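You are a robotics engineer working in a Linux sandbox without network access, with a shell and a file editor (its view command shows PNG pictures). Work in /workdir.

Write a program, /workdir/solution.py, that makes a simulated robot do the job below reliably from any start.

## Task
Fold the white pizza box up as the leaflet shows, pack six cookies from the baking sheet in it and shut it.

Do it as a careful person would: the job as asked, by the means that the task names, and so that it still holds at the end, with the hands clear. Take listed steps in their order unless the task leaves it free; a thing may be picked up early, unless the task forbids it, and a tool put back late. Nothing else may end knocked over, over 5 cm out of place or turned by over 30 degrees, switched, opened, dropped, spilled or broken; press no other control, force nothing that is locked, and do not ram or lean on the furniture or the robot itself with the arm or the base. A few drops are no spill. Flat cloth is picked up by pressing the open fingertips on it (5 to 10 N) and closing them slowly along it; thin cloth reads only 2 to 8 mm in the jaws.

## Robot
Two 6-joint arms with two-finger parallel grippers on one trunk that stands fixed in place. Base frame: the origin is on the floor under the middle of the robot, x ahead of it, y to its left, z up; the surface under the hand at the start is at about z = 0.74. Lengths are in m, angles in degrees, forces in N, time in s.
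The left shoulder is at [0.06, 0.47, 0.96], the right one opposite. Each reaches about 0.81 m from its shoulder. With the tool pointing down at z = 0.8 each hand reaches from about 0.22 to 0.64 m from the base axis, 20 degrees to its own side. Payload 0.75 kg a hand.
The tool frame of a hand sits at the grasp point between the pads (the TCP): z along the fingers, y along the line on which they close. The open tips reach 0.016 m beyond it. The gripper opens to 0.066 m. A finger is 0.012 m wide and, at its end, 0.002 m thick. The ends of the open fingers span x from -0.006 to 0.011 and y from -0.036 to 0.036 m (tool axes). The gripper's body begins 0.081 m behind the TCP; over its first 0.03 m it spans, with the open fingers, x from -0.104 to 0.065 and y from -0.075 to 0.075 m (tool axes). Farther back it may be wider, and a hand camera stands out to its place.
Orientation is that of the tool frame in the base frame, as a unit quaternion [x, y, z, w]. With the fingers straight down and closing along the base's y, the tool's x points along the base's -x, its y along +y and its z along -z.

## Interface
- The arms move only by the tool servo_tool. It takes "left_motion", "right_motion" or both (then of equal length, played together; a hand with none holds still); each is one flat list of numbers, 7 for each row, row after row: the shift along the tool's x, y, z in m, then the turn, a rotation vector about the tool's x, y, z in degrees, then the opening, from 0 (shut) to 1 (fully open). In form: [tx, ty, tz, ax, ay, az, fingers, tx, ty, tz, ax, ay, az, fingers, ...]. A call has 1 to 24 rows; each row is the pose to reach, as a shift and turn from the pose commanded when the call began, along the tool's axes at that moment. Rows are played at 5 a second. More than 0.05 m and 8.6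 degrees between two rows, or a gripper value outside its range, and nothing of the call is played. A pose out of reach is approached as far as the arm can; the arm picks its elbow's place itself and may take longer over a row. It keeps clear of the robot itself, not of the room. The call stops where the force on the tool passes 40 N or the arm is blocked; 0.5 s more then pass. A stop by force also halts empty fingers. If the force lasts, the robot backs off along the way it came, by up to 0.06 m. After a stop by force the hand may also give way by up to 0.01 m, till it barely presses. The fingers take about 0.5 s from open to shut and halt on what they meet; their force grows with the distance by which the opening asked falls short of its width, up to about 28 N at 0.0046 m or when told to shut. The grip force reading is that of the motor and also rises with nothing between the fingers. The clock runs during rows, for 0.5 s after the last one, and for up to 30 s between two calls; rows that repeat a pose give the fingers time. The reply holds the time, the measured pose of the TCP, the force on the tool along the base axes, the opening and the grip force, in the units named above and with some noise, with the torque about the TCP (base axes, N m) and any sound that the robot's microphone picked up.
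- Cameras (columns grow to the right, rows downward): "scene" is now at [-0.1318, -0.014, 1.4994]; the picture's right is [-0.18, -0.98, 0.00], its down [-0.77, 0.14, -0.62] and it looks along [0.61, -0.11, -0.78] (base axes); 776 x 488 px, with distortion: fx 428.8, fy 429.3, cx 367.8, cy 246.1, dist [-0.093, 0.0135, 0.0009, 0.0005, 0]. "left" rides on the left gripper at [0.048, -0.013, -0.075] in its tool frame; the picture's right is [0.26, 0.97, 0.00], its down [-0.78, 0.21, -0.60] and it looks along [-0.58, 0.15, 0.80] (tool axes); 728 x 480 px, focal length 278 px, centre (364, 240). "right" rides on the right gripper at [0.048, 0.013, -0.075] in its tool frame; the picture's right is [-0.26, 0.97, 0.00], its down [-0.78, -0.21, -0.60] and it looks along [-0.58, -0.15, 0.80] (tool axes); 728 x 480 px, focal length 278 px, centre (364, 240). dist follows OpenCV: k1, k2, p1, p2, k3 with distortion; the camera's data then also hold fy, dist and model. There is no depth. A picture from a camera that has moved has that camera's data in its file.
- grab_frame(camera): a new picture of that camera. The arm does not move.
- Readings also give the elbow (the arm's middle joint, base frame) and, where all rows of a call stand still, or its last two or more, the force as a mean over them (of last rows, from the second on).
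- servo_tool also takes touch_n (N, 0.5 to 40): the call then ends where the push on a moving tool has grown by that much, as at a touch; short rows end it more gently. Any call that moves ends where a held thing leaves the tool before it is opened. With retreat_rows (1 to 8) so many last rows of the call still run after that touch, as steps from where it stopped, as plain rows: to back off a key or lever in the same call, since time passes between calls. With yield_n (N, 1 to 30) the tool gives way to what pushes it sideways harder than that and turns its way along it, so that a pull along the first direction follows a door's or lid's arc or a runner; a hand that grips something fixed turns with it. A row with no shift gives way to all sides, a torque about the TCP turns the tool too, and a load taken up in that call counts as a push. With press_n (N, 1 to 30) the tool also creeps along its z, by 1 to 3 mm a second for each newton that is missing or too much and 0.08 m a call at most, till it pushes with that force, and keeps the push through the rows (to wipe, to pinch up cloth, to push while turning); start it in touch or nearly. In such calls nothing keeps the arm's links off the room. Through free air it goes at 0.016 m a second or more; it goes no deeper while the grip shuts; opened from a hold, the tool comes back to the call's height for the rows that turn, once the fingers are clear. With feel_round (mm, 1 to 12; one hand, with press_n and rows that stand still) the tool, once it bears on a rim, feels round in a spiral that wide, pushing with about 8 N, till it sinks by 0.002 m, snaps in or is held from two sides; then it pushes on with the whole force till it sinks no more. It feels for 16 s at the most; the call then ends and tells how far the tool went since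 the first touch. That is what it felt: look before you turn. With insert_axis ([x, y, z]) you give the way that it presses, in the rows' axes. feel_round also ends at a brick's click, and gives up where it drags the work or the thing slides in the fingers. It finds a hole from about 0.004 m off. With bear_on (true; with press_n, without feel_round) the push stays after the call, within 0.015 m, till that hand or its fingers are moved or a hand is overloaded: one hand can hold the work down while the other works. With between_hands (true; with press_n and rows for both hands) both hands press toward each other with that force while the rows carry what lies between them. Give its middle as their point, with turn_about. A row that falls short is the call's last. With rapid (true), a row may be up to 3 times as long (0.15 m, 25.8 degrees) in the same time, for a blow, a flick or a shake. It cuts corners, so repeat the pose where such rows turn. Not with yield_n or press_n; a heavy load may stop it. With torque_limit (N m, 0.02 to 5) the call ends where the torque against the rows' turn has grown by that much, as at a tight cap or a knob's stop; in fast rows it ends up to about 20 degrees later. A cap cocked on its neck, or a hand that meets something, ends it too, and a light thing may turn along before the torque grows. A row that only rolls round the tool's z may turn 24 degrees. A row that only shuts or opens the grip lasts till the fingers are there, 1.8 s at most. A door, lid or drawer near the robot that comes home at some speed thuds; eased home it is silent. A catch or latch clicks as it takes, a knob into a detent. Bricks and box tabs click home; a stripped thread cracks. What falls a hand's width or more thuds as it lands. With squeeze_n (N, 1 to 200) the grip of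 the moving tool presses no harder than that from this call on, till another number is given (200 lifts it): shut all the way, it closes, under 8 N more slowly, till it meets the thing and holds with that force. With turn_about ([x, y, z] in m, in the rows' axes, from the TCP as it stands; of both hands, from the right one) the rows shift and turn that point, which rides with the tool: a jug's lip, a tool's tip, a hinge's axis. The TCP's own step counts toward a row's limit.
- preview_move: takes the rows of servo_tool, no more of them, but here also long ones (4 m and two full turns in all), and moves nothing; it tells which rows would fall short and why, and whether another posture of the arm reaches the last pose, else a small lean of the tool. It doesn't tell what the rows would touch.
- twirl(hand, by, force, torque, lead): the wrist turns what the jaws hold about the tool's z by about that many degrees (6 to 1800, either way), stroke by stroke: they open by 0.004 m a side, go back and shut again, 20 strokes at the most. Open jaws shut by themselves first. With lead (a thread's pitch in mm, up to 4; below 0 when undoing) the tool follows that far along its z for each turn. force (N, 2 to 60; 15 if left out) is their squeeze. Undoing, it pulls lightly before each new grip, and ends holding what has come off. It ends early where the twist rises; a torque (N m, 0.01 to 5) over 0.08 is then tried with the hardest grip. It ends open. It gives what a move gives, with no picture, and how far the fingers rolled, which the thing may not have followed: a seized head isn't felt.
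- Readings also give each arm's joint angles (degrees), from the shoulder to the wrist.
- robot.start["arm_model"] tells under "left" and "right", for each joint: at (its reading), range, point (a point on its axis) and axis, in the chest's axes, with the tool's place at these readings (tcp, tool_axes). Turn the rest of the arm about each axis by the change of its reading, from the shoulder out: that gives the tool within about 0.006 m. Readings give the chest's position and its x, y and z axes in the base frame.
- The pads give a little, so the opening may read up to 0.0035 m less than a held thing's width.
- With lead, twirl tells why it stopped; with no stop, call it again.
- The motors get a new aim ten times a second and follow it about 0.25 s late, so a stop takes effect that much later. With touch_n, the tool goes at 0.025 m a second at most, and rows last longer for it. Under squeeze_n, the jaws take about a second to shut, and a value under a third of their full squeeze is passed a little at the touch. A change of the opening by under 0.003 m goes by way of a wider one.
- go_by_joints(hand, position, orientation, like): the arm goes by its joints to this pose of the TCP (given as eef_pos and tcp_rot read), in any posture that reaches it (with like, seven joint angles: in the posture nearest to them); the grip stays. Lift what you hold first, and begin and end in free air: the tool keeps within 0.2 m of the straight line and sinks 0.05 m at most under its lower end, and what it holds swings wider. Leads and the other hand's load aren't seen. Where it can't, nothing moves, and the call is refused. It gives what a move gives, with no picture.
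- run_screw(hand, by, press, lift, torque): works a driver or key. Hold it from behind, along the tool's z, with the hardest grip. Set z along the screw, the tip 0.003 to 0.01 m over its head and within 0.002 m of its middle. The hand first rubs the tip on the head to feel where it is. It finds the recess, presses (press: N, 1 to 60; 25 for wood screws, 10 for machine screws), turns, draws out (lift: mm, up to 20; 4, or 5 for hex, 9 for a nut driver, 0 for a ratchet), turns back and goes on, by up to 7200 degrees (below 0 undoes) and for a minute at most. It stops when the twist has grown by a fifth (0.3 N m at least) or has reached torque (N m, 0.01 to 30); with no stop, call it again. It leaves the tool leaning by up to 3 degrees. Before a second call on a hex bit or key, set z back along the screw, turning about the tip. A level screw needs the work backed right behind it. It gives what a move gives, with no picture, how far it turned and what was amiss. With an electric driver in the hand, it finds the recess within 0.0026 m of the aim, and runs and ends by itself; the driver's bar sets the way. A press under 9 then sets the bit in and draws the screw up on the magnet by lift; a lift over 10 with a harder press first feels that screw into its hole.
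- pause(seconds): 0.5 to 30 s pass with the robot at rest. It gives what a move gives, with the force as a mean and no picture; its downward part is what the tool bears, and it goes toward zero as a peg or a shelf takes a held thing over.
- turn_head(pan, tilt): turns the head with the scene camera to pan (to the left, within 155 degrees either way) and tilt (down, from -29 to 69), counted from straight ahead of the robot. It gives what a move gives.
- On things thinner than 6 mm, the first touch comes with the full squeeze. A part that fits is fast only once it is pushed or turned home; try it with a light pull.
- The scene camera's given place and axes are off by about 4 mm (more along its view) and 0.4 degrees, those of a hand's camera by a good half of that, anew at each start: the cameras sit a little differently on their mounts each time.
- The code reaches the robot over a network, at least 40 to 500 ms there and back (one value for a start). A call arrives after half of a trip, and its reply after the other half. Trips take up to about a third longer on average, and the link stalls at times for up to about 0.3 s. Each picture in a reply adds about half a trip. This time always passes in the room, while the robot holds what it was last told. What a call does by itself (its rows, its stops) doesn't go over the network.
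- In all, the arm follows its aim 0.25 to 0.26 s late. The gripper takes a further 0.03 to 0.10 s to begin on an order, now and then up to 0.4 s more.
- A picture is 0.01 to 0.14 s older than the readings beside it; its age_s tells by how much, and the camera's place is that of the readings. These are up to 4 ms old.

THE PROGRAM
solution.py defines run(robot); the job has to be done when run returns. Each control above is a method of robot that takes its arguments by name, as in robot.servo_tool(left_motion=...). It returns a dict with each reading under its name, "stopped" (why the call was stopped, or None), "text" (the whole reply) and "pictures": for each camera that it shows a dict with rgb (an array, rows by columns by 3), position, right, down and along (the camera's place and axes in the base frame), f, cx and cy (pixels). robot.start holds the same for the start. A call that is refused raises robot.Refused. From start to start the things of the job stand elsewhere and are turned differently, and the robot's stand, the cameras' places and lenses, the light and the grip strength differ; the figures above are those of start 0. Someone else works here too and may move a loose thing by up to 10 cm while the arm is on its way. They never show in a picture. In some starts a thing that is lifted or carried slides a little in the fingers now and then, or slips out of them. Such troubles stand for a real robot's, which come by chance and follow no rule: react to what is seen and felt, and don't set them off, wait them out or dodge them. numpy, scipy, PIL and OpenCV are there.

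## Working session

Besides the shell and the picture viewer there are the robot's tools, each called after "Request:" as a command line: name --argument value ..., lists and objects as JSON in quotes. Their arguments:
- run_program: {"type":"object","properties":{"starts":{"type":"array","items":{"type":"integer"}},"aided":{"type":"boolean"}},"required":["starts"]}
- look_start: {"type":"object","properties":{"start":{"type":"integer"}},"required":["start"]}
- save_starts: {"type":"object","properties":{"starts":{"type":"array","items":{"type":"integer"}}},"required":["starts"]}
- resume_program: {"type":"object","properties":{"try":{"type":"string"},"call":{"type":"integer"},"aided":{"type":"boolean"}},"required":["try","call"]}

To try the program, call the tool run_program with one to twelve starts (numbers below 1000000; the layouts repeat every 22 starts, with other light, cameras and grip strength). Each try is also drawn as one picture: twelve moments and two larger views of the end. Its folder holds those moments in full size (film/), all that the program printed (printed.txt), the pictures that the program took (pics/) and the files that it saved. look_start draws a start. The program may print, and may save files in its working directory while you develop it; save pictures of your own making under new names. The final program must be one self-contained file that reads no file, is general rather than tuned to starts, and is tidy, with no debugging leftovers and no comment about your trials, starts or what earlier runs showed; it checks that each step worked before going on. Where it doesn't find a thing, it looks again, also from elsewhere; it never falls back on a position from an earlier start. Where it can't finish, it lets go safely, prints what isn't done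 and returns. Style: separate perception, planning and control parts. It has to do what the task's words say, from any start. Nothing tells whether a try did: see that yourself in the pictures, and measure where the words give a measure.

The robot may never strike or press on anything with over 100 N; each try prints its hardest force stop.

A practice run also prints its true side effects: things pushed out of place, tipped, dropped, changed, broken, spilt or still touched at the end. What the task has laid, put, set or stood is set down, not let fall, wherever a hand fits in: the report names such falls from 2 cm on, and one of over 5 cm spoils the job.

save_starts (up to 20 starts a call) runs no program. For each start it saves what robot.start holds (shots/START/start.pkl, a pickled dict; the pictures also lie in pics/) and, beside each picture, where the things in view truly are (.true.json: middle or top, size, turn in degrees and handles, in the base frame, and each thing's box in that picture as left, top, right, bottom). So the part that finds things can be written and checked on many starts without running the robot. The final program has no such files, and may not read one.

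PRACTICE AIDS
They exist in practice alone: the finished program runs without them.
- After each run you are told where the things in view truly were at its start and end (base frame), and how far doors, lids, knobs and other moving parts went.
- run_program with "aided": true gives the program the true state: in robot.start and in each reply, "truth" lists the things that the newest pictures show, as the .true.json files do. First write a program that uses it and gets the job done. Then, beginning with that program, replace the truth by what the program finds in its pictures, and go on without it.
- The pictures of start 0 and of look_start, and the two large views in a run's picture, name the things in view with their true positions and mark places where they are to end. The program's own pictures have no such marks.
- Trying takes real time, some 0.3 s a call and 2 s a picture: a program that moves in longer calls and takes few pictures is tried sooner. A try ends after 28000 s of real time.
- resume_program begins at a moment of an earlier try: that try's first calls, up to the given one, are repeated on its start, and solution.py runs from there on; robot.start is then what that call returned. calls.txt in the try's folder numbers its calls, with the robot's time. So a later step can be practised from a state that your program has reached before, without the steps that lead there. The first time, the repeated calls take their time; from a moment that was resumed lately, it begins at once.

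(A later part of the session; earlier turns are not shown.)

```bash
cd /workdir; for s in 29 51 73; do echo == $s; grep " T \|Error" runs/064_start$s/log.txt | cut -c6-120; done
```

```text
== 29
T llw 0.04 -1 dip3.6 tw0 S14 inNone inwNone N17 w54 #79  4.5/w53 8.8/w53 12.1/w53
T llw 0.04 -1 dip3.6 tw0 S14 inNone inwNone N17 w50 #95  4.0/w49 8.6/w49 11.3/w49
T llw 0.04 -1 dip3.6 tw-3 S14 inNone inwNone N17 w58 #111  5.1/w57 9.9/w56 0.3/w39
T llw 0.04 -1 dip3.6 tw3 S14 inNone inwNone N17 w52 #127  4.5/w52 9.2/w51 12.6/w52
T llw 0.04 -1 dip3.6 tw-6 S14 inNone inwNone N17 w57 #143  4.6/w57 9.6/w56 0.5/w39
T llw 0.04 -1 dip3.6 tw0 S14 in12 inwNone N17 w46 #159  4.6/w46 8.0/w45 12.4/w45
T llw 0.04 -1 dip3.6 tw0 S14 in7 inwNone N17 w42 #175  4.1/w41 8.0/w41 12.7/w41
T llw 0.04 -1 dip3.6 tw0 S14 inNone inw2 N17 w58 #191  5.2/w58 10.5/w58 0.2/w40
T llw 0.04 -1 dip5.5 tw0 S14 inNone inwNone N17 w40 #206  2.2/w40 5.2/w40 1.2/w38
T llw 0.04 -1 dip3.6 tw0 S20 inNone inwNone N22 w55 #222  5.5/w55 10.2/w55 13.7/w55
T llw 0.04 -1 dip3.6 tw0 S10 inNone inwNone N17 w55 #238  4.8/w55 9.8/w54 0.3/w41
T llw 0 -1 dip3.6 tw0 S14 inNone inwNone N17 w52 #254  4.6/w51 8.9/w51 12.3/w51
T llw 0.04 -1 dip3.6 tw0 S14 inNone inwNone N17 w56 #270  5.5/w56 10.4/w56 13.6/w55
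== 51
T llw 0.04 -1 dip3.6 tw0 S14 inNone inwNone N17 w56 #79  5.2/w56 10.5/w56 0.3/w53
T llw 0.04 -1 dip3.6 tw0 S14 inNone inwNone N17 w53 #95  4.3/w53 9.5/w52 11.9/w52
T llw 0.04 -1 dip3.6 tw-3 S14 inNone inwNone N17 w54 #110  4.7/w53 9.2/w53 0.6/w39
T llw 0.04 -1 dip3.6 tw3 S14 inNone inwNone N17 w50 #126  4.0/w50 8.6/w50 11.6/w50
T llw 0.04 -1 dip3.6 tw-6 S14 inNone inwNone N17 w58 #142  5.0/w58 0.5/w49 0.5/w40
T llw 0.04 -1 dip3.6 tw0 S14 in12 inwNone N17 w46 #157  4.0/w46 8.6/w46 12.8/w46
T llw 0.04 -1 dip3.6 tw0 S14 in7 inwNone N17 w41 #173  4.5/w41 8.1/w41 12.8/w41
T llw 0.04 -1 dip3.6 tw0 S14 inNone inw2 N17 w57 #189  4.5/w57 10.3/w56 12.7/w56
T llw 0.04 -1 dip5.5 tw0 S14 inNone inwNone N17 w41 #205  1.8/w40 2.0/w40 1.5/w38
T llw 0.04 -1 dip3.6 tw0 S20 inNone inwNone N22 w48 #221  5.8/w45 9.9/w45 12.8/w45
T llw 0.04 -1 dip3.6 tw0 S10 inNone inwNone N17 w58 #237  4.8/w58 10.7/w57 0.2/w54
T llw 0 -1 dip3.6 tw0 S14 inNone inwNone N17 w56 #253  5.0/w56 9.8/w55 12.6/w55
T llw 0.04 -1 dip3.6 tw0 S14 inNone inwNone N17 w54 #268  4.8/w53 9.4/w53 12.7/w53
== 73
T llw 0.04 -1 dip3.6 tw0 S14 inNone inwNone N17 w55 #78  4.2/w55 9.2/w54 12.4/w54
T llw 0.04 -1 dip3.6 tw0 S14 inNone inwNone N17 w56 #94  4.7/w55 9.7/w55 12.7/w55
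T llw 0.04 -1 dip3.6 tw-3 S14 inNone inwNone N17 w57 #110  5.6/w57 10.0/w57 13.8/w56
T llw 0.04 -1 dip3.6 tw3 S14 inNone inwNone N17 w55 #126  4.8/w55 9.5/w54 13.0/w54
T llw 0.04 -1 dip3.6 tw-6 S14 inNone inwNone N17 w56 #141  4.8/w55 9.8/w55 12.7/w55
T llw 0.04 -1 dip3.6 tw0 S14 in12 inwNone N17 w45 #156  4.4/w45 8.4/w44 12.6/w44
T llw 0.04 -1 dip3.6 tw0 S14 in7 inwNone N17 w39 #172  5.6/w40 8.8/w39 13.5/w39
T llw 0.04 -1 dip3.6 tw0 S14 inNone inw2 N17 w58 #188  6.1/w57 10.9/w57 14.3/w57
T llw 0.04 -1 dip5.5 tw0 S14 inNone inwNone N17 w41 #203  2.0/w40 5.3/w40 1.0/w38
T llw 0.04 -1 dip3.6 tw0 S20 inNone inwNone N22 w52 #219  5.3/w50 9.3/w49 12.6/w49
T llw 0.04 -1 dip3.6 tw0 S10 inNone inwNone N17 w56 #235  6.7/w55 11.4/w55 14.7/w55
T llw 0 -1 dip3.6 tw0 S14 inNone inwNone N17 w55 #251  6.3/w55 11.2/w55 14.7/w54
T llw 0.04 -1 dip3.6 tw0 S14 inNone inwNone N17 w52 #267  4.8/w52 9.8/w52 12.3/w52
```

```bash
cd /workdir && wc -l src/*.py && cat variant.py && cat ed.py && cat src/c_control.py
```

```text
   188 src/a_geometry.py
   567 src/b_perception.py
   324 src/c_control.py
   557 src/d_planning.py
   589 src/e_job.py
  2225 total
def trial(j,name,along,sense,dip=3.6,twist=0,Sq=14,inset=None,inw=None,press=17,peak=14,pitch=0):
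    arm=j.right
    j.eyes.look(arm);lever=Lever(j.box.bent({name:0}),name,(along,sense));lever.twist=twist
    if inset: lever.inset=inset*MM
    arm.move([lever.pose(0,OPEN,.012)])
    roll=-dip;j.seat(arm,lever,roll,press)
    far=lever.axes[:,0]@outward(arm,lever.origin);inward=MM*(4+2*far if inw is None else inw)
    rolls,widths,angs=lever.stroke(roll,peak,42);grip=max(widths[-1]-.021,.012)
    pose=lambda a,s,f:lever.pose(a,np.interp(a,rolls,widths),0,s)._replace(opening=grip,press=f)
    load=lambda a:press+max(0,a)*.45
    arm.move([pose(roll,0,press)],hold=3,squeeze_n=8)
    arm.move([pose(roll,inward,press)],hold=2,squeeze_n=Sq)
    w0=arm.width();slid=np.clip(widths[0]-w0,-4*MM,12*MM);widths,inward=widths-slid,inward-max(0,slid-4*MM)/2
    end=rolls[-1];up=np.r_[roll+.4*np.arange(1,7),np.arange(roll+3.4,end-.5,1.2),end];o=''
    for part in (up[:7],up[7:10],up[10:]):
        if len(part)==0: continue
        arm.push([pose(a,inward,load(a)) for a in part],hold=0)
        S.now={};j.link.call('grab_frame',camera='right');o+=f' {truth_box(j.box)[1].get(name,-9):.1f}/w{arm.width()*1e3:.0f}'
    log('T',SN[name],along,sense,f'dip{dip} tw{twist} S{Sq} in{inset} inw{inw} N{press} w{w0*1e3:.0f} #{S.n}',o)
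    down=np.linspace(end,roll+3,3)[1:]
    arm.push([pose(a,0,load(a)*min(1,.2+a/20)) for a in down]+[lever.pose(roll+3,widths[0],MM)._replace(opening=grip),lever.pose(roll+3,OPEN,MM),lever.pose(0,OPEN,.012)],hold=0)
def jrun(j):
    j.survey();j.calibrate()
    j.arrange(lambda b:300*math.hypot(b.x-.375,b.y+.125)+5)
    name='left wing';plan=j.planner.choose(j.right,j.box,lever_poses,[(name,.04,-1)])
    j.approach(plan,lambda b:Lever(b,name,plan.option[1:]).pose(0,OPEN,.02))
    for k in (dict(),dict(),dict(twist=-3),dict(twist=3),dict(twist=-6),dict(inset=12),dict(inset=7),dict(inw=2),dict(dip=5.5),dict(Sq=20,press=22),dict(Sq=10),dict(along=0),dict()):
        k=dict(dict(along=.04,sense=-1),**k)
        try: trial(j,name,**k)
        except Setback as x: log('T fail',k,x);j.right.withdraw()
Job.run=jrun
def sub(f,a,b,n=1):
    f='/workdir/src/'+F[f];s=open(f).read();assert s.count(a)>=1,(f,a);assert n==0 or s.count(a)==n,(f,a,s.count(a));open(f,'w').write(s.replace(a,b))
def between(f,a,b,new):
    f='/workdir/src/'+F[f];s=open(f).read();assert s.count(a)==1,(a,s.count(a));i=s.index(a);j=s.index(b,i) if b else len(s);open(f,'w').write(s[:i]+new+s[j:])
F=dict(a='a_geometry.py',b='b_perception.py',c='c_control.py',d='d_planning.py',e='e_job.py')

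# ============================================================================
# Control
# ============================================================================

OPEN = 0.066
TIP = vec(0.003, 0, 0.016)      # the middle of the fingertips, from the TCP

# A pose of the fingertips. `press` is a downward force (N), borne `lever` from their middle along the jaws.
Pose = namedtuple("Pose", "tip axes opening press lever", defaults=(None, None, None))
Chain = namedtuple("Chain", "tip axes jacobian points")
Row = namedtuple("Row", "tip axes opening angles drift press lever")


def shifted(pose, shift=0.0, **changes):
    return pose._replace(tip=pose.tip + shift, **changes)


def backed(pose, distance, **changes):
    return shifted(pose, -pose.axes[:, 2] * distance, **changes)


class Stopped(Setback):
    """The robot ended a move early."""


class Slipped(Stopped):
    """What the fingers held has left them."""


class Link:
    """The robot's controls and its newest readings."""

    def __init__(self, robot):
        self.robot = robot
        self.readings = dict(robot.start)
        self.clicks = 0

    def call(self, control, **arguments):
        try:
            reply = getattr(self.robot, control)(**arguments)
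        except self.robot.Refused as refusal:
            raise Setback(f"{control} was refused: {refusal}") from None
        self.readings.update(reply)
        self.clicks += reply["text"].count("click")
        return reply

    def wait(self, seconds):
        self.call("pause", seconds=seconds)


class Joints:
    """Kinematics of one six-joint arm with a spherical wrist."""

    USED = [0, 1, 3, 4, 5, 6]
    UPPER_ARM, FOREARM, HAND = vec(0.0595, 0, 0.3), 0.3, vec(0, 0, 0.1997) + TIP

    def __init__(self, start, hand):
        model = start["arm_model"][hand]
        self.limits = np.array(model["range"])[self.USED]
        self.shoulder = vec(*model["point"][1]) + start["chest position"]
        self.signs = vec(-1, 1, 1, -1, 1, -1) if hand == "left" else np.ones(6)

    def forward(self, angles):
        q = angles * self.signs
        waist = rot_z(q[0])
        elbow = self.shoulder + waist @ rot_y(q[1]) @ self.UPPER_ARM
        forearm = waist @ rot_y(q[1] + q[2])
        wrist = elbow + forearm[:, 2] * self.FOREARM
        rolled = forearm @ rot_z(q[3])
        axes = rolled @ rot_y(q[4]) @ rot_z(q[5])
        tip = wrist + axes @ self.HAND
        points = np.array([self.shoulder, self.shoulder, elbow, wrist - forearm[:, 2] * 0.1, wrist,
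                           wrist + axes[:, 2] * 0.1047])
        lines = np.array([UP, waist[:, 1], waist[:, 1], forearm[:, 2], rolled[:, 1], axes[:, 2]])
        lines *= self.signs[:, None]
        return Chain(tip, axes, np.c_[cross(lines, tip - points), lines].T, points)

    def inverse(self, tip, axes, near=None):
        """The joint angles for a pose, and by how much they miss it."""
        x, y, z = tip - axes @ self.HAND - self.shoulder
        upper, fore = math.hypot(*self.UPPER_ARM), self.FOREARM
        kink = math.atan2(self.UPPER_ARM[0], self.UPPER_ARM[2])
        wanted = math.hypot(x, y, z)
        span = min(max(wanted, 0.06), upper + fore - 1e-4)
        waist = math.degrees(math.atan2(y, x))
        shoulder = math.degrees(math.atan2(math.hypot(x, y), z) - kink
                                - math.acos((upper ** 2 + span ** 2 - fore ** 2) / (2 * upper * span)))
        elbow = math.degrees(kink + math.pi - math.acos((upper ** 2 + fore ** 2 - span ** 2) / (2 * upper * fore)))
        rest = (rot_z(waist) @ rot_y(shoulder + elbow)).T @ axes
        wrist = [math.atan2(rest[1, 2], rest[0, 2]), math.acos(min(1, rest[2, 2])), math.atan2(rest[2, 1], -rest[2, 0])]
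        angles = vec(waist, shoulder, elbow, *map(math.degrees, wrist)) * self.signs
        if near is not None:
            angles[3::2] += 360 * np.round((near[3::2] - angles[3::2]) / 360)
        allowed = np.minimum(np.maximum(angles, self.limits[:, 0]), self.limits[:, 1])
        return allowed, abs(wanted - span) + math.radians(np.abs(allowed - angles).max())


# Balls (x, y, z, radius) that cover the shut hand, from the fingertips. The first eight are the fingers'.
HAND_BALLS = MM * np.array(
    [(0, s * y, -z, r) for s in (1, -1) for y, z, r in ((1, 6, 5), (4, 20, 9), (9, 40, 15), (11, 65, 21))]
    + [(0, y, -112, 24) for y in (-55, -20, 20, 55)]
    + [(45, 0, -98, 24), (40, 0, -125, 25), (-45, 0, -128, 31), (-76, 0, -128, 31)]
    + [(0, 0, -165, 40), (0, 0, -216, 45)])
BLOCK_END = 15      # the ball at the end of the hand's back block, whose corners stand out of it


def balls(chain, opening):
    hand = HAND_BALLS.copy()
    hand[:8, 1] += np.sign(hand[:8, 1]) * opening / 2
    hand[:, :3] = chain.tip + hand[:, :3] @ chain.axes.T
    return np.r_[hand, np.c_[np.linspace(chain.points[3], chain.points[2], 6), np.full(6, 0.042)]]


class Arm:
    """Drives one arm so that its true fingertips follow a path, allowing for its errors, sag and give."""

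    GIVE = vec(0.9, 0.2, 0.2, 0.8, 0.37, 3.0)           # degrees a joint gives per N m
    SAG = vec(0, 1.04, 0.7, 3.2, 2.56, 0)               # degrees per kg m of the arm's own weight
    LAG = vec(0.1, 0.11, 0.23, 0.14, 0.22, 0.16)        # degrees a joint trails by friction
    LAG_BY_LOAD = vec(0, 0.62, 0.18, 0, 0, 0)

    def __init__(self, link, hand):
        self.link, self.hand = link, hand
        self.believed = Joints(link.readings, hand)     # the arm as the robot reads it
        self.joints = copy.copy(self.believed)          # the arm in the scene camera's frame
        self.errors = np.zeros(14)      # joint offsets, the camera's shift (mm) and turn, the shoulder's shift (mm)
        self.drift = np.zeros(6)        # the way each joint last went, from -1 to 1
        self.opening, self.press, self.lever = min(OPEN, self.width()), 0.0, 0.0
        self.parked = False
        (tip, axes), camera = self.read_pose(), given_pose(link.readings["pictures"][hand])
        self.mount = (camera[0] - tip) @ axes, axes.T @ camera[1]
        self.settle()

    def correct(self, errors):
        self.errors = errors
        self.joints.shoulder = self.believed.shoulder + vec(*errors[12:], 0) * MM

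    def reading(self, name):
        return self.link.readings[f"{self.hand}_{name}"]

    def width(self):
        return self.reading("gripper_width")

    def read_pose(self):
        axes = Rotation.from_quat(self.reading("tcp_rot")).as_matrix()
        return self.reading("eef_pos") + axes @ TIP, axes

    def angles(self, picture=None):
        """The joint angles by the newest readings, or by the given place of the camera in a picture."""
        tip, axes = self.read_pose()
        if picture:
            position, axes = given_pose(picture)
            axes = axes @ self.mount[1].T
            tip = position - axes @ self.mount[0]
        return self.believed.inverse(tip, axes, np.array(self.reading("joint angles"))[Joints.USED])[0]

    def true_pose(self):
        return Pose(*self.joints.forward(self.angles() + self.errors[:6])[:2])

    def aim(self):
        return Pose(*self.joints.forward(self.aimed + self.errors[:6])[:2])

    def camera_pose(self, angles, errors):
        tip, axes = self.believed.forward(angles + errors[:6])[:2]
        return (tip + axes @ (self.mount[0] + errors[6:9] * MM) + vec(*errors[12:], 0) * MM,
                axes @ self.mount[1] @ turn(errors[9:12]))

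    def body(self, angles=None, opening=None):
        """Hand and forearm as balls, both where they truly are and where the robot believes them to be."""
        angles = self.aimed + self.errors[:6] if angles is None else angles
        opening = self.opening if opening is None else opening
        return np.array([balls(self.joints.forward(angles), opening),
                         balls(self.believed.forward(angles - self.errors[:6]), opening)])

    def outline(self):
        points = self.joints.forward(self.aimed).points
        return np.r_[self.body()[0], np.c_[np.linspace(points[1], points[2], 7), np.full(7, 0.05)]]

    def settle(self):
        """Take where the arm has come to rest as the start of the next move."""
        self.aimed = self.angles()
        self.commanded = self.command_for(self.aimed, self.drift, 0, 0)

    def command_for(self, angles, drift, press, lever):
        chain = self.believed.forward(angles)
        lines, load = chain.jacobian[3:].T, np.zeros(6)
        for centre, count, mass in ((chain.points[2], 2, 0.6), (chain.points[4], 4, 1.0),
                                    (chain.tip - chain.axes[:, 2] * 0.116, 6, 1.06)):
            load[:count] -= mass * cross(lines[:count], centre - chain.points[:count])[:, 2]
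        trail = self.SAG * load - drift * (self.LAG + self.LAG_BY_LOAD * np.abs(load))
        torques = chain.jacobian.T @ np.r_[press * UP, cross(chain.axes[:, 1] * lever, press * UP)]
        return self.believed.forward(angles - trail - self.GIVE * torques)[:2]

    def rows_for(self, poses, step, swing):
        here, grip = self.aim(), vec(self.opening, self.press, self.lever)
        angles, drift, offsets, rows = self.aimed, self.drift, self.errors[:6], []
        for pose in poses:
            goal = vec(*(old if new is None else new for old, new in zip(grip, pose[2:])))
            twist = turn_of(here.axes.T @ pose.axes)
            count = int(max(math.dist(here.tip, pose.tip) / step, np.linalg.norm(twist) / swing)) + 1
            for share in np.arange(1, count + 1) / count:
                true, miss = self.joints.inverse(here.tip + (pose.tip - here.tip) * share,
                                                 here.axes @ turn(twist * share), angles + offsets)
                if miss > 2 * MM:
                    raise Setback(f"the {self.hand} arm cannot reach")
                opening, press, lever = goal if share == 1 else grip + (goal - grip) * share
                drift, angles = np.clip(drift + (true - offsets - angles) / 0.15, -1, 1), true - offsets
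                if press > 3:
                    drift[1] = 1
                rows.append(Row(*self.command_for(angles, drift, press, lever), opening, angles, drift, press, lever))
            here, grip = pose, goal
        return self.playable(rows)

    def playable(self, rows):
        """Split rows that are too long, and merge steps of the jaws too small to be made directly."""
        (tip, axes), out = self.commanded, []
        for row in rows:
            twist = turn_of(axes.T @ row.axes)
            count = int(max(math.dist(tip, row.tip) / 0.045, np.linalg.norm(twist) / 8.3)) + 1
            out += [row._replace(tip=tip + (row.tip - tip) * share, axes=axes @ turn(twist * share))
                    for share in np.arange(1, count + 1) / count]
            tip, axes = row[:2]
        opening, least = self.opening, 3.2 * MM
        for i, row in enumerate(out):
            last = out[-1].opening
            wanted = last if all(abs(later.opening - last) < least for later in out[i:]) else row.opening
            opening = wanted if abs(wanted - opening) >= least else opening
            out[i] = row._replace(opening=opening)
        return out

    def move(self, poses, step=0.03, swing=7, hold=1, **options):
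        """Go through these poses in rows of at most `step` and `swing`, then stand for `hold` rows."""
        rows = self.rows_for(poses, step, swing)
        rows += rows[-1:] * hold
        self.parked = False
        for first in range(0, len(rows), 24):
            part = rows[first:first + 24]
            tip, axes = self.commanded
            motion = [float(value) for row in part
                      for value in (*(row.tip - row.axes @ TIP - tip + axes @ TIP) @ axes, *turn_of(axes.T @ row.axes),
                                    np.clip(row.opening / OPEN, 0, 1))]
            reply = self.link.call("servo_tool", **{self.hand + "_motion": motion}, **options)
            self.commanded = part[-1][:2]
            self.opening, self.aimed, self.drift, self.press, self.lever = part[-1][2:]
            if reply["stopped"] or "short" in reply["text"]:
                self.press = 0.0
                self.settle()
                reason = reply["stopped"] or f"the {self.hand} arm fell short"
                raise (Slipped if "left the tool" in reason else Stopped)(reason)
        if self.press == 0:
            self.settle()

    def reach(self, pose, **options):
        """Move to a pose, and once more if the hand came to rest beside it."""
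        self.move([pose], **options)
        if math.dist(self.true_pose().tip, pose.tip) > 1.2 * MM:
            self.move([pose], **options)

    def push(self, poses, **options):
        """Move through poses in which the card may slide out from between the fingers."""
        for _ in range(3):
            with contextlib.suppress(Slipped):
                return self.move(poses, **options)
            poses = poses[-1:]

    def overhead(self, tip, axes, height, near):
        """A point at this height over the tip, drawn in toward the shoulder if it is out of reach."""
        outward = unit(vec(*(tip - self.joints.shoulder)[:2], 0))
        for back in np.arange(0, 0.12, 0.01):
            point = vec(*tip[:2], max(tip[2], height)) - outward * back
            angles, miss = self.joints.inverse(point, axes, near)
            if miss < 1e-4 and angles[2] > min(22, near[2] - 1):
                break
        return point, angles

    def travel(self, pose, height, hold=1):
        """Rise to `height`, swing over by the joints, and come down to the pose."""
        here = self.aim()
        start, first = self.overhead(here.tip, here.axes, height, self.aimed + self.errors[:6])
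        end, last = self.overhead(pose.tip, pose.axes, height, self.joints.inverse(pose.tip, pose.axes)[0])
        way = [Pose(start, here.axes)] if start[2] > here.tip[2] + 2 * MM else []
        count = int(np.abs(last - first).max() / 25) + 1
        for share in np.arange(1, count + 1) / count:
            angles = first + (last - first) * share
            tip, axes = self.joints.forward(angles)[:2]
            level = start[2] + (end[2] - start[2]) * share
            way.append(Pose(self.overhead(tip, axes, level, angles)[0], axes, pose.opening))
        self.move(way + [pose], step=0.04, swing=8, hold=hold)

    def shut(self, squeeze=200, opening=0.0):
        """Close the jaws, wait until they stand still, and give their width."""
        self.push([self.aim()._replace(opening=opening)], hold=3, squeeze_n=squeeze)
        for _ in range(5):
            before = self.width()
            if before < 4 * MM:
                break
            self.link.wait(0.5)
            if before - self.width() < 0.6 * MM:
                break
        return self.width()

    def let_go(self, opening, distance):
        here = self.aim()._replace(opening=min(OPEN, max(opening, self.width() + 0.012)))
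        self.push([here, here, backed(here, distance)], hold=0)

    def lift(self, shift):
        """Stop pressing, and then move away by this much."""
        here = self.aim()._replace(press=0)
        self.move([shifted(here, UP * 3 * MM), shifted(here, shift)], hold=0)

    def withdraw(self):
        """From wherever the hand is: stop pressing, open, and back away by the first way that works."""
        here = self.aim()._replace(press=0)
        opening = min(OPEN, self.width() + 0.02)
        for ways in ([shifted(here, UP * 4 * MM)], [shifted(here, UP * 4 * MM, opening=opening)],
                     [backed(here, 0.05), shifted(here, UP * 0.05), backed(here, 0.025)]):
            for way in ways:
                try:
                    self.move([way], hold=2)
                    break
                except Setback:
                    continue
```

```bash
cd /workdir && sed -n 1,420p src/e_job.py
```

```text
# ============================================================================
# The job
# ============================================================================

# A flat flap follows the finger only if that reaches the table and lies flat on its edge.
# These dips and twists of the hand are tried in turn.
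FIRST_LIFTS = [(3.6, 0), (3.6, 1.3), (3.6, -1.3), (4.3, 0), (2.9, 0), (3.6, 2.6), (3.6, -2.6)]

# Locking the front wall: the push on its rim (N) and the opening of the jaws that hold it (mm), step by step.
LOCKING = [(10, 9), (18, 9), (26, 9), (26, 12.5), (18, 0), (27, 9), (27, 12.5), (14, 0), (29, 9), (29, 12.5), (29, 18)]


class Unfinished(Exception):
    """A step could not be done in several tries."""


def front_guesses():
    """Shapes of the front wall with the inner wall anywhere from straight to rolled in."""
    return [{"front": front, "rim": bend * (0.4 + bend / 1700), "inner": bend * (0.6 - bend / 1700)}
            for front in range(0, 96, 5) for bend in range(0, 181, 10) if front > 25 or bend < 30]


def lid_guesses(flap, lowest=0, highest=186):
    """Shapes of the back wall and the lid, whose flap stands square once it is inside the tray."""
    return [{"lid": lid, "back": back, "flap": flap if back + lid < 170 else 90}
            for back in range(0, 91, 5) for lid in range(-6, 97, 4) if lowest <= back + lid <= highest]


class Job:
    def __init__(self, robot):
        self.link = Link(robot)
        self.arms = self.left, self.right = Arm(self.link, "left"), Arm(self.link, "right")
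        self.eyes = Eyes(self.link, self.arms)
        self.planner = Planner(self.eyes.table, self.left, self.right)
        self.misses = Counter()
        self.tray_placed = False
        self.vacated = []       # places on the baking sheet from which the right hand has taken a cookie

    @property
    def box(self):
        return self.eyes.box

    def angle(self, *names):
        return sum(self.box.angles[name] for name in names)

    def run(self):
        self.survey()
        self.calibrate()
        for name in sorted(SIDES, key=lambda side: self.raising_cost(side, self.box)):
            self.fold_up(name, 74)
        for name in ("left back ear", "right back ear", "left front ear", "right front ear"):
            self.fold_ear(name)
        self.fold_front()
        for name, goal in (("left wing", 88), ("flap", 52), ("right wing", 88)):
            self.fold_up(name, goal)
        self.pack()
        self.close_lid()

    # --- trying, looking and getting about ---

    def persist(self, what, done, act, tries, guesses=tuple):
        """Act until `done`; after a setback get clear, look afresh with these guesses, and go on from there."""
        for _ in range(tries):
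            if done():
                return
            try:
                act()
            except Setback as setback:
                print(f"{what}: {setback}")
                self.stand_clear()
                self.look_afresh(what, guesses())
        if not done():
            raise Unfinished(what)

    def stand_clear(self):
        """The left hand goes first, since the right may be holding the box down for it."""
        for arm in self.arms * 2:
            if not arm.parked:
                arm.withdraw()
            with contextlib.suppress(Setback):
                self.park(arm)

    def look_afresh(self, what, guesses):
        others = [angles_between(name, -2, 100, 4) for name in CREASES if self.angle(name) > 3
                  and name not in ("rim", "inner") and "ear" not in name
                  and not any(name in options[0] for options in guesses)]
        for y, more in ((None, []), (0, []), (200, []), (None, others), (100, others)):
            with contextlib.suppress(Setback):
                if y is not None:
                    height = (self.box.top() - TABLE) / MM + 90
                    plan = self.planner.leaning(self.right, self.box, [(x, y, height) for x in (0, 50, -50)], (180, 0))
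                    self.travel(self.right, plan.poses(self.box)[0])
                self.eyes.look(None if y is None else self.right, list(guesses) + more, 6)
                return
        raise Unfinished(f"{what}: the box cannot be made out")

    def travel(self, arm, pose, hold=1):
        height = TABLE + 0.25 if self.box is None else max(TABLE + 0.09, self.box.top() + 0.045)
        arm.travel(pose, height, hold)

    def park(self, arm):
        if not arm.parked:
            side = 1 if arm is self.left else -1
            self.travel(arm, Pose(vec(0.29, side * 0.46, 0.99), rot_z(-side * 30) @ DOWN, press=0), hold=0)
            arm.parked = True

    def make_way_for(self, arm):
        self.park(self.left if arm is self.right else self.right)

    def approach(self, plan, hover=None, alone=True):
        """Go to a plan's first pose, look again from there, and give its poses for the box as it is now."""
        if plan.cost >= 100:
            raise Setback("out of reach")
        if alone:
            self.make_way_for(plan.arm)
        for _ in range(3):
            before = self.box
            self.travel(plan.arm, (hover(before) if hover else plan.poses(before)[0])._replace(press=0))
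            self.eyes.look(plan.arm)
            poses = plan.poses(self.box)
            if math.dist(before.middle, self.box.middle) < 0.012 and abs(before.yaw - self.box.yaw) < 4:
                return poses
            if self.planner.strain(plan.arm, poses) > max(plan.cost, 10) + 15:
                break
        raise Setback("the box has been moved")

    def pinch(self, arm, pose, squeeze=200):
        arm.reach(pose._replace(press=0))
        if not 0.3 * MM < arm.shut(squeeze) < 6 * MM:
            raise Setback("the fingers missed the card")

    def arrange(self, cost_at):
        """Move the box, if need be, to where the next manoeuvre is easy."""
        plan = self.planner.place(self.box, cost_at)
        if plan is None:
            return
        arm, poses = plan.arm, self.approach(plan)
        if poses[1].press:
            arm.move([shifted(poses[1], UP * 8 * MM, press=0), shifted(poses[1], UP * MM, press=6, lever=0)])
            arm.move([shifted(poses[2], UP * MM, press=6)], step=0.006, hold=3)
            arm.lift(UP * 0.05)
            shift, spin = poses[2].tip - poses[1].tip, 0
        else:
            self.pinch(arm, poses[1])
            arm.move([shifted(poses[2], UP * MM, opening=0)], step=0.012, swing=3)
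            arm.let_go(0.05, 0.04)
            spin = turn_of(poses[2].axes @ poses[1].axes.T)[2]
            shift = poses[2].tip + rot_z(spin) @ (self.box.middle - poses[1].tip) - self.box.middle
        self.eyes.box = self.box.placed(self.box.x + shift[0], self.box.y + shift[1], self.box.yaw + spin)
        self.eyes.look(arm, give=5)

    # --- finding the blank and calibrating the arms ---

    def survey(self):
        for arm in self.arms:
            self.park(arm)
        for pan, tilt in ((-12, 54), (15, 54), (-35, 54), (-12, 42)):
            self.link.call("turn_head", pan=pan, tilt=tilt)
            if self.eyes.find_blank():
                return
        raise Unfinished("finding the flat box")

    def calibrate(self):
        stations = {self.right: ([(0, 30, 190, 0, 0), (20, -60, 110, 0, 0), (-50, 20, 110, 70, 15), (40, 60, 110, -60, 0),
                                  (-30, 240, 110, -100, 0), (-20, 150, 120, 180, 10)], 30),
                    self.left: ([(0, -150, 190, 90, 0), (30, -190, 120, 90, 0), (0, -120, 120, 140, 25),
                                 (50, -150, 120, 40, 10), (0, -80, 140, 180, 15)], -128)}
        for arm, (views, tap_y) in stations.items():
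            todo, calibration = itertools.cycle(views), self.eyes.calibrations[arm]
            self.persist(f"calibrating the {arm.hand} arm", lambda: len(calibration.sights) >= len(views) - 1,
                         lambda: self.take_sight(arm, *next(todo)), 12)
            self.persist(f"touching down with the {arm.hand} hand", lambda: calibration.taps,
                         lambda: self.take_tap(arm, tap_y), 3)

    def take_sight(self, arm, x, y, z, yaw, lean):
        points = [(x + dx, y + dy, z) for dy in (0, 40, -40) for dx in (0, 45, -45)]
        plan = self.planner.leaning(arm, self.box, points, [yaw + 180], lean)
        if plan.cost < 30:
            self.make_way_for(arm)
            self.travel(arm, plan.poses(self.box)[0]._replace(opening=OPEN))
            before = self.box
            self.eyes.look()
            if math.dist(before.middle, self.box.middle) < 3 * MM and abs(before.yaw - self.box.yaw) < 0.7:
                self.eyes.box = before
            self.eyes.sight(arm)

    def take_tap(self, arm, y):
        down = self.approach(self.planner.pin(arm, self.box, y))[1]
        arm.move([shifted(down, UP * 9 * MM, press=0)])
        for depth in vec(0, 4, 8) * MM:
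            arm.move([shifted(down, -UP * depth, press=12, lever=0)], step=0.005, hold=2)
            if arm.true_pose().tip[2] > down.tip[2] - depth - 3 * MM:
                break
        self.eyes.calibrations[arm].tap(down.tip[2])
        arm.move([shifted(down, UP * rise, press=0) for rise in (0.004, 0.03)])

    # --- sides, wings and flap ---

    def raising_cost(self, name, box):
        cost = self.planner.lever(box, name).cost if box.angles[name] < 48 else 0
        if name != "flap":
            cost += self.planner.overbend(box.bent({name: max(60, box.angles[name])}), name, quick=True).cost
        return cost

    def fold_up(self, name, goal):
        def act():
            now = self.angle(name)
            if now >= 72 and "wing" in name:
                self.arrange(lambda box: self.planner.flatten(box, name).cost)
                return self.flatten(name)
            self.arrange(functools.partial(self.raising_cost, name))
            plan = self.planner.overbend(self.box, name) if now >= 48 else None
            if plan and now >= plan.option[1] - 17:
                return self.overbend(plan, name)
            return self.lever_up(name)

        self.persist(f"folding the {name} up", lambda: self.angle(name) >= goal, act, 16,
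                     lambda: [angles_between(name, 0, 110)])

    def lever_up(self, name):
        plan = self.planner.lever(self.box, name)
        arm, lever = plan.arm, Lever(self.box, name, plan.option[1:])
        hover = lever.pose(0, OPEN, 0.012)
        here = arm.aim()
        if math.dist(here.tip, hover.tip) > 0.04 or np.linalg.norm(turn_of(here.axes.T @ hover.axes)) > 10:
            self.approach(plan, lambda box: Lever(box, name, plan.option[1:]).pose(0, OPEN, 0.02))
            lever = Lever(self.box, name, plan.option[1:])
        try:
            self.stroke(arm, lever, name)
        except Stopped:
            self.misses[name, "force"] += 1
        here = arm.aim()
        arm.move([shifted(here, UP * 4 * MM, press=0), shifted(here, UP * 6 * MM, opening=OPEN),
                  lever.pose(0, OPEN, 0.012)], hold=0)
        highest = 14 if lever.angle < 3 else 50 if lever.angle < 12 else 85
        self.eyes.look(arm, [angles_between(name, max(0, lever.angle - 5), highest, 2)])
        self.misses[name] += self.angle(name) < 3

    def stroke(self, arm, lever, name):
        """One roll of the hand; the flap springs part of the way back after it."""
        flat, low = lever.angle < 3, lever.angle < 7.5
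        dip, lever.twist = FIRST_LIFTS[self.misses[name] % len(FIRST_LIFTS)] if flat else (0, 0)
        roll = -dip if flat else -2.4 if low else -1.7
        press = (17 if flat else 16 if low else 15) * max(0.7, 0.88 ** self.misses[name, "force"])
        self.seat(arm, lever, roll, press)
        far = lever.axes[:, 0] @ outward(arm, lever.origin)
        inward = MM * (4 + 2 * far if flat else 2 + 2 * max(0, far) * low)
        peak = 26 + lever.angle if flat else 95 if lever.angle < 12 else 125
        most_roll = lever.most_roll(arm, 0.055 if lever.angle < 12 else 0.035, inward)
        rolls, widths, _ = lever.stroke(roll, peak, most_roll)
        grip = max(widths[-1] - (0.021 if flat else 0.014), 0.012)

        def pose(angle, shift, force):
            return lever.pose(angle, np.interp(angle, rolls, widths), 0, shift)._replace(opening=grip, press=force)

        def load(angle):
            return press + max(0, angle) * (0.45 if flat else 0.17)

        if flat:
            arm.move([pose(roll, 0, press)], hold=3, squeeze_n=8)
        arm.move([pose(roll, inward, press)], hold=2 if flat else 3, squeeze_n=14 if flat else 9 if low else 7)
        slid = np.clip(widths[0] - arm.width(), -4 * MM, (12 if flat else 4) * MM)
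        widths, inward = widths - slid, inward - max(0, slid - 4 * MM) / 2
        end = rolls[-1]
        up = (np.r_[roll + 0.4 * np.arange(1, 7), np.arange(roll + 3.4, end - 0.5, 1.2), end] if flat
              else np.r_[roll + 1, roll + 2.5, np.arange(roll + 4.5, end - 1, 3), end])
        arm.move([pose(angle, inward, load(angle)) for angle in up], hold=1 if flat else 4)
        down = np.linspace(end, roll + 3, int(end / 6) + 2)[1:]
        arm.move([pose(angle, 0, load(angle) * min(1, 0.2 + angle / 20)) for angle in down]
                 + [lever.pose(roll + 3, widths[0], MM)._replace(opening=grip), lever.pose(roll + 3, OPEN, MM)])

    def seat(self, arm, lever, roll, press):
        """Set the open fingers down astride the flap, and find the height at which they press as wanted."""
        arm.reach(lever.pose(roll, OPEN, 5 * MM))
        arm.move([lever.pose(roll, OPEN)._replace(press=0.77 * press)])
        true = arm.true_pose()
        pin = true.tip - true.axes[:, 1] * lever.sense * (arm.width() / 2 + MM)
        lever.rise = np.clip(pin[2] - lever.origin[2] - HALF_CARD, -3 * MM, 3 * MM)
        for wanted in (0.8 * press, press):
            force = arm.reading("force")[2]
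            if wanted == press and press - 1 < force < 30:
                break
            lever.rise += MM * (np.clip((force - 28) / 4, 0, 2) - np.clip((wanted + 1 - force) / 3, 0, 2))
            arm.move([lever.pose(roll, OPEN)._replace(press=press)])

    def overbend(self, plan, name):
        arm, poses = plan.arm, self.approach(plan)
        start, peak = plan.option[1:3]
        self.pinch(arm, poses[1])
        arm.move(poses[2:], step=0.012, swing=6, hold=2)
        self.link.wait(20 if name in SIDES else 12)
        arm.move([pose for pose, angle in zip(poses[:1:-1], np.linspace(peak, start, 9)) if angle > 0.6 * peak], hold=0)
        arm.let_go(0.04, 0.03)
        self.eyes.look(arm, [angles_between(name, 50, 100)])

    def flatten(self, name):
        plan = self.planner.flatten(self.box, name)
        arm, poses = plan.arm, self.approach(plan, lambda box: shifted(plan.poses(box)[0], UP * 0.012))
        arm.reach(shifted(poses[0], UP * 4 * MM, press=0))
        arm.move(poses[:1])
        arm.move(poses[1:], hold=2)
        self.link.wait(3)
        arm.move([shifted(pose, UP * 4 * MM, press=0) for pose in poses[-2:2:-1]]
                 + [shifted(poses[3], UP * 0.035, press=0)], hold=0)
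        self.eyes.look(arm, [angles_between(name, 65, 112)])

    # --- ears and front ---

    def fold_ear(self, name):
        pinned = "back" in name

        def cost_at(box):
            return self.planner.ear(box, name).cost + (self.planner.pin(self.left, box, -150).cost if pinned else 0)

        def act():
            if not (pinned and self.left.press):
                self.unpin()
                self.arrange(cost_at)
            if pinned and not self.left.press:
                down = self.approach(self.planner.pin(self.left, self.box, -150))[1]
                self.left.move([shifted(down, UP * 8 * MM, press=0)])
                self.left.move([shifted(down, UP * MM, press=10, lever=0)], step=0.003)
            plan = self.planner.ear(self.box, name)
            if pinned and plan.cost > 15 and not self.misses[name]:
                self.misses[name] += 1
                return self.unpin()
            arm, poses = plan.arm, self.approach(plan, alone=not pinned)
            self.pinch(arm, poses[1], 12)
            arm.move(poses[2:], step=0.012, swing=8, hold=2)
            self.link.wait(6)
            swung = ear_angles(self.box, name)[1:]
            arm.move([pose for pose, angle in zip(poses[2:], swung) if angle > 80][::-1], hold=0)
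            arm.let_go(0.03, 0.035)
            self.eyes.look(arm, [angles_between(name, 50, 115)], 5)

        self.persist(f"folding the {name} in", lambda: self.angle(name) >= (76 if pinned else 70), act, 6,
                     lambda: [angles_between(name, 0, 130)])

    def unpin(self):
        if self.left.press:
            self.left.lift(UP * 0.07)

    def fold_front(self):
        def act():
            if self.angle("front") < 28:
                self.arrange(lambda box: sum(plan.cost for plan in self.planner.scoop(box)))
                self.scoop_front()
            else:
                self.arrange(lambda box: sum(plan.cost for plan in self.planner.roll(box, quick=True)))
                self.roll_front()

        def locked():
            return self.link.clicks and self.angle("front") > 83 and self.angle("rim", "inner") > 160

        self.persist("folding the front wall and locking it", locked, act, 9, lambda: [front_guesses()])

    def scoop_front(self):
        lift, scoop = self.planner.scoop(self.box)
        grip = self.approach(lift)[1]
        poses = scoop.poses(self.box)
        self.pinch(self.right, grip)
        grip = grip._replace(opening=0)
        self.right.move([shifted(grip, UP * 0.036)], step=0.012)
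        self.travel(self.left, poses[0])
        self.left.move(poses[1:3], step=0.012)
        self.right.move([shifted(grip, UP * MM)], step=0.012)
        self.left.move(poses[3:7], step=0.02)
        self.left.move(poses[7:], step=0.02, hold=3)
        self.left.move([poses[-2], poses[-3], backed(poses[-3], 0.05)], hold=0)
        self.right.let_go(0.055, 0.04)
        self.eyes.look(self.left, [angles_between("front", 0, 70)], 5)

    def roll_front(self):
        hold, roll, _ = self.planner.roll(self.box)
        left, right = self.left, self.right
        grip = self.approach(hold)[1]
        self.pinch(right, grip)
        right.move([shifted(grip, -UP * MM, opening=0, lever=0)], hold=2)
        self.eyes.look(give=6)
        poses = self.approach(roll, alone=False)
        way, self.link.clicks = poses[:-4], 0
        left.push(way[1:5], step=0.008, swing=4, squeeze_n=200)
        for first in range(5, len(way), 2):
            left.push(way[first:first + 2], step=0.008, swing=4)
        self.squeeze_front(poses[-4:])
        right.move([grip._replace(opening=0, press=0)])
        right.let_go(0.055, 0.04)
        self.eyes.box = self.box.bent({"front": 90, "rim": 90, "inner": 88, "left side": 89, "right side": 89})
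        self.lock_front()
        self.eyes.look(left, [front_guesses()])

    def squeeze_front(self, poses):
        """Shut the rolled wall between the left hand's fingers."""
        for attempt in range(3):
            self.left.push(poses[:2] if attempt == 0 else poses[1:2], step=0.005, swing=4, hold=2, squeeze_n=200)
            self.left.push(poses[1:2])
            self.left.push(poses[2:], step=0.004)
            if 0.006 < self.left.shut() < 0.0105:
                return
        raise Setback("the inner wall did not roll in")

    def lock_front(self):
        """The right hand presses on the rim, and stays there till the left has let go."""
        left, right = self.left, self.right
        for inward in vec(0, 3, -3) * MM:
            with contextlib.suppress(Setback):
                self.eyes.look(right)
            down = self.approach(self.planner.lock(self.box, left.body()), alone=False)[1]
            with contextlib.suppress(Stopped):
                if self.press_front_home(shifted(down, self.box.axes[:, 1] * inward)):
                    break
            right.lift(UP * 0.03)
        left.let_go(0.04, 0.06)
        right.lift(UP * 0.035 + self.box.axes[:, 1] * 0.06)

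    def press_front_home(self, down):
        """Press while the left hand's grip works the tabs to their slots; False if the finger misses the rim."""
        left, right = self.left, self.right
        right.reach(shifted(down, UP * 5 * MM, press=0))
```

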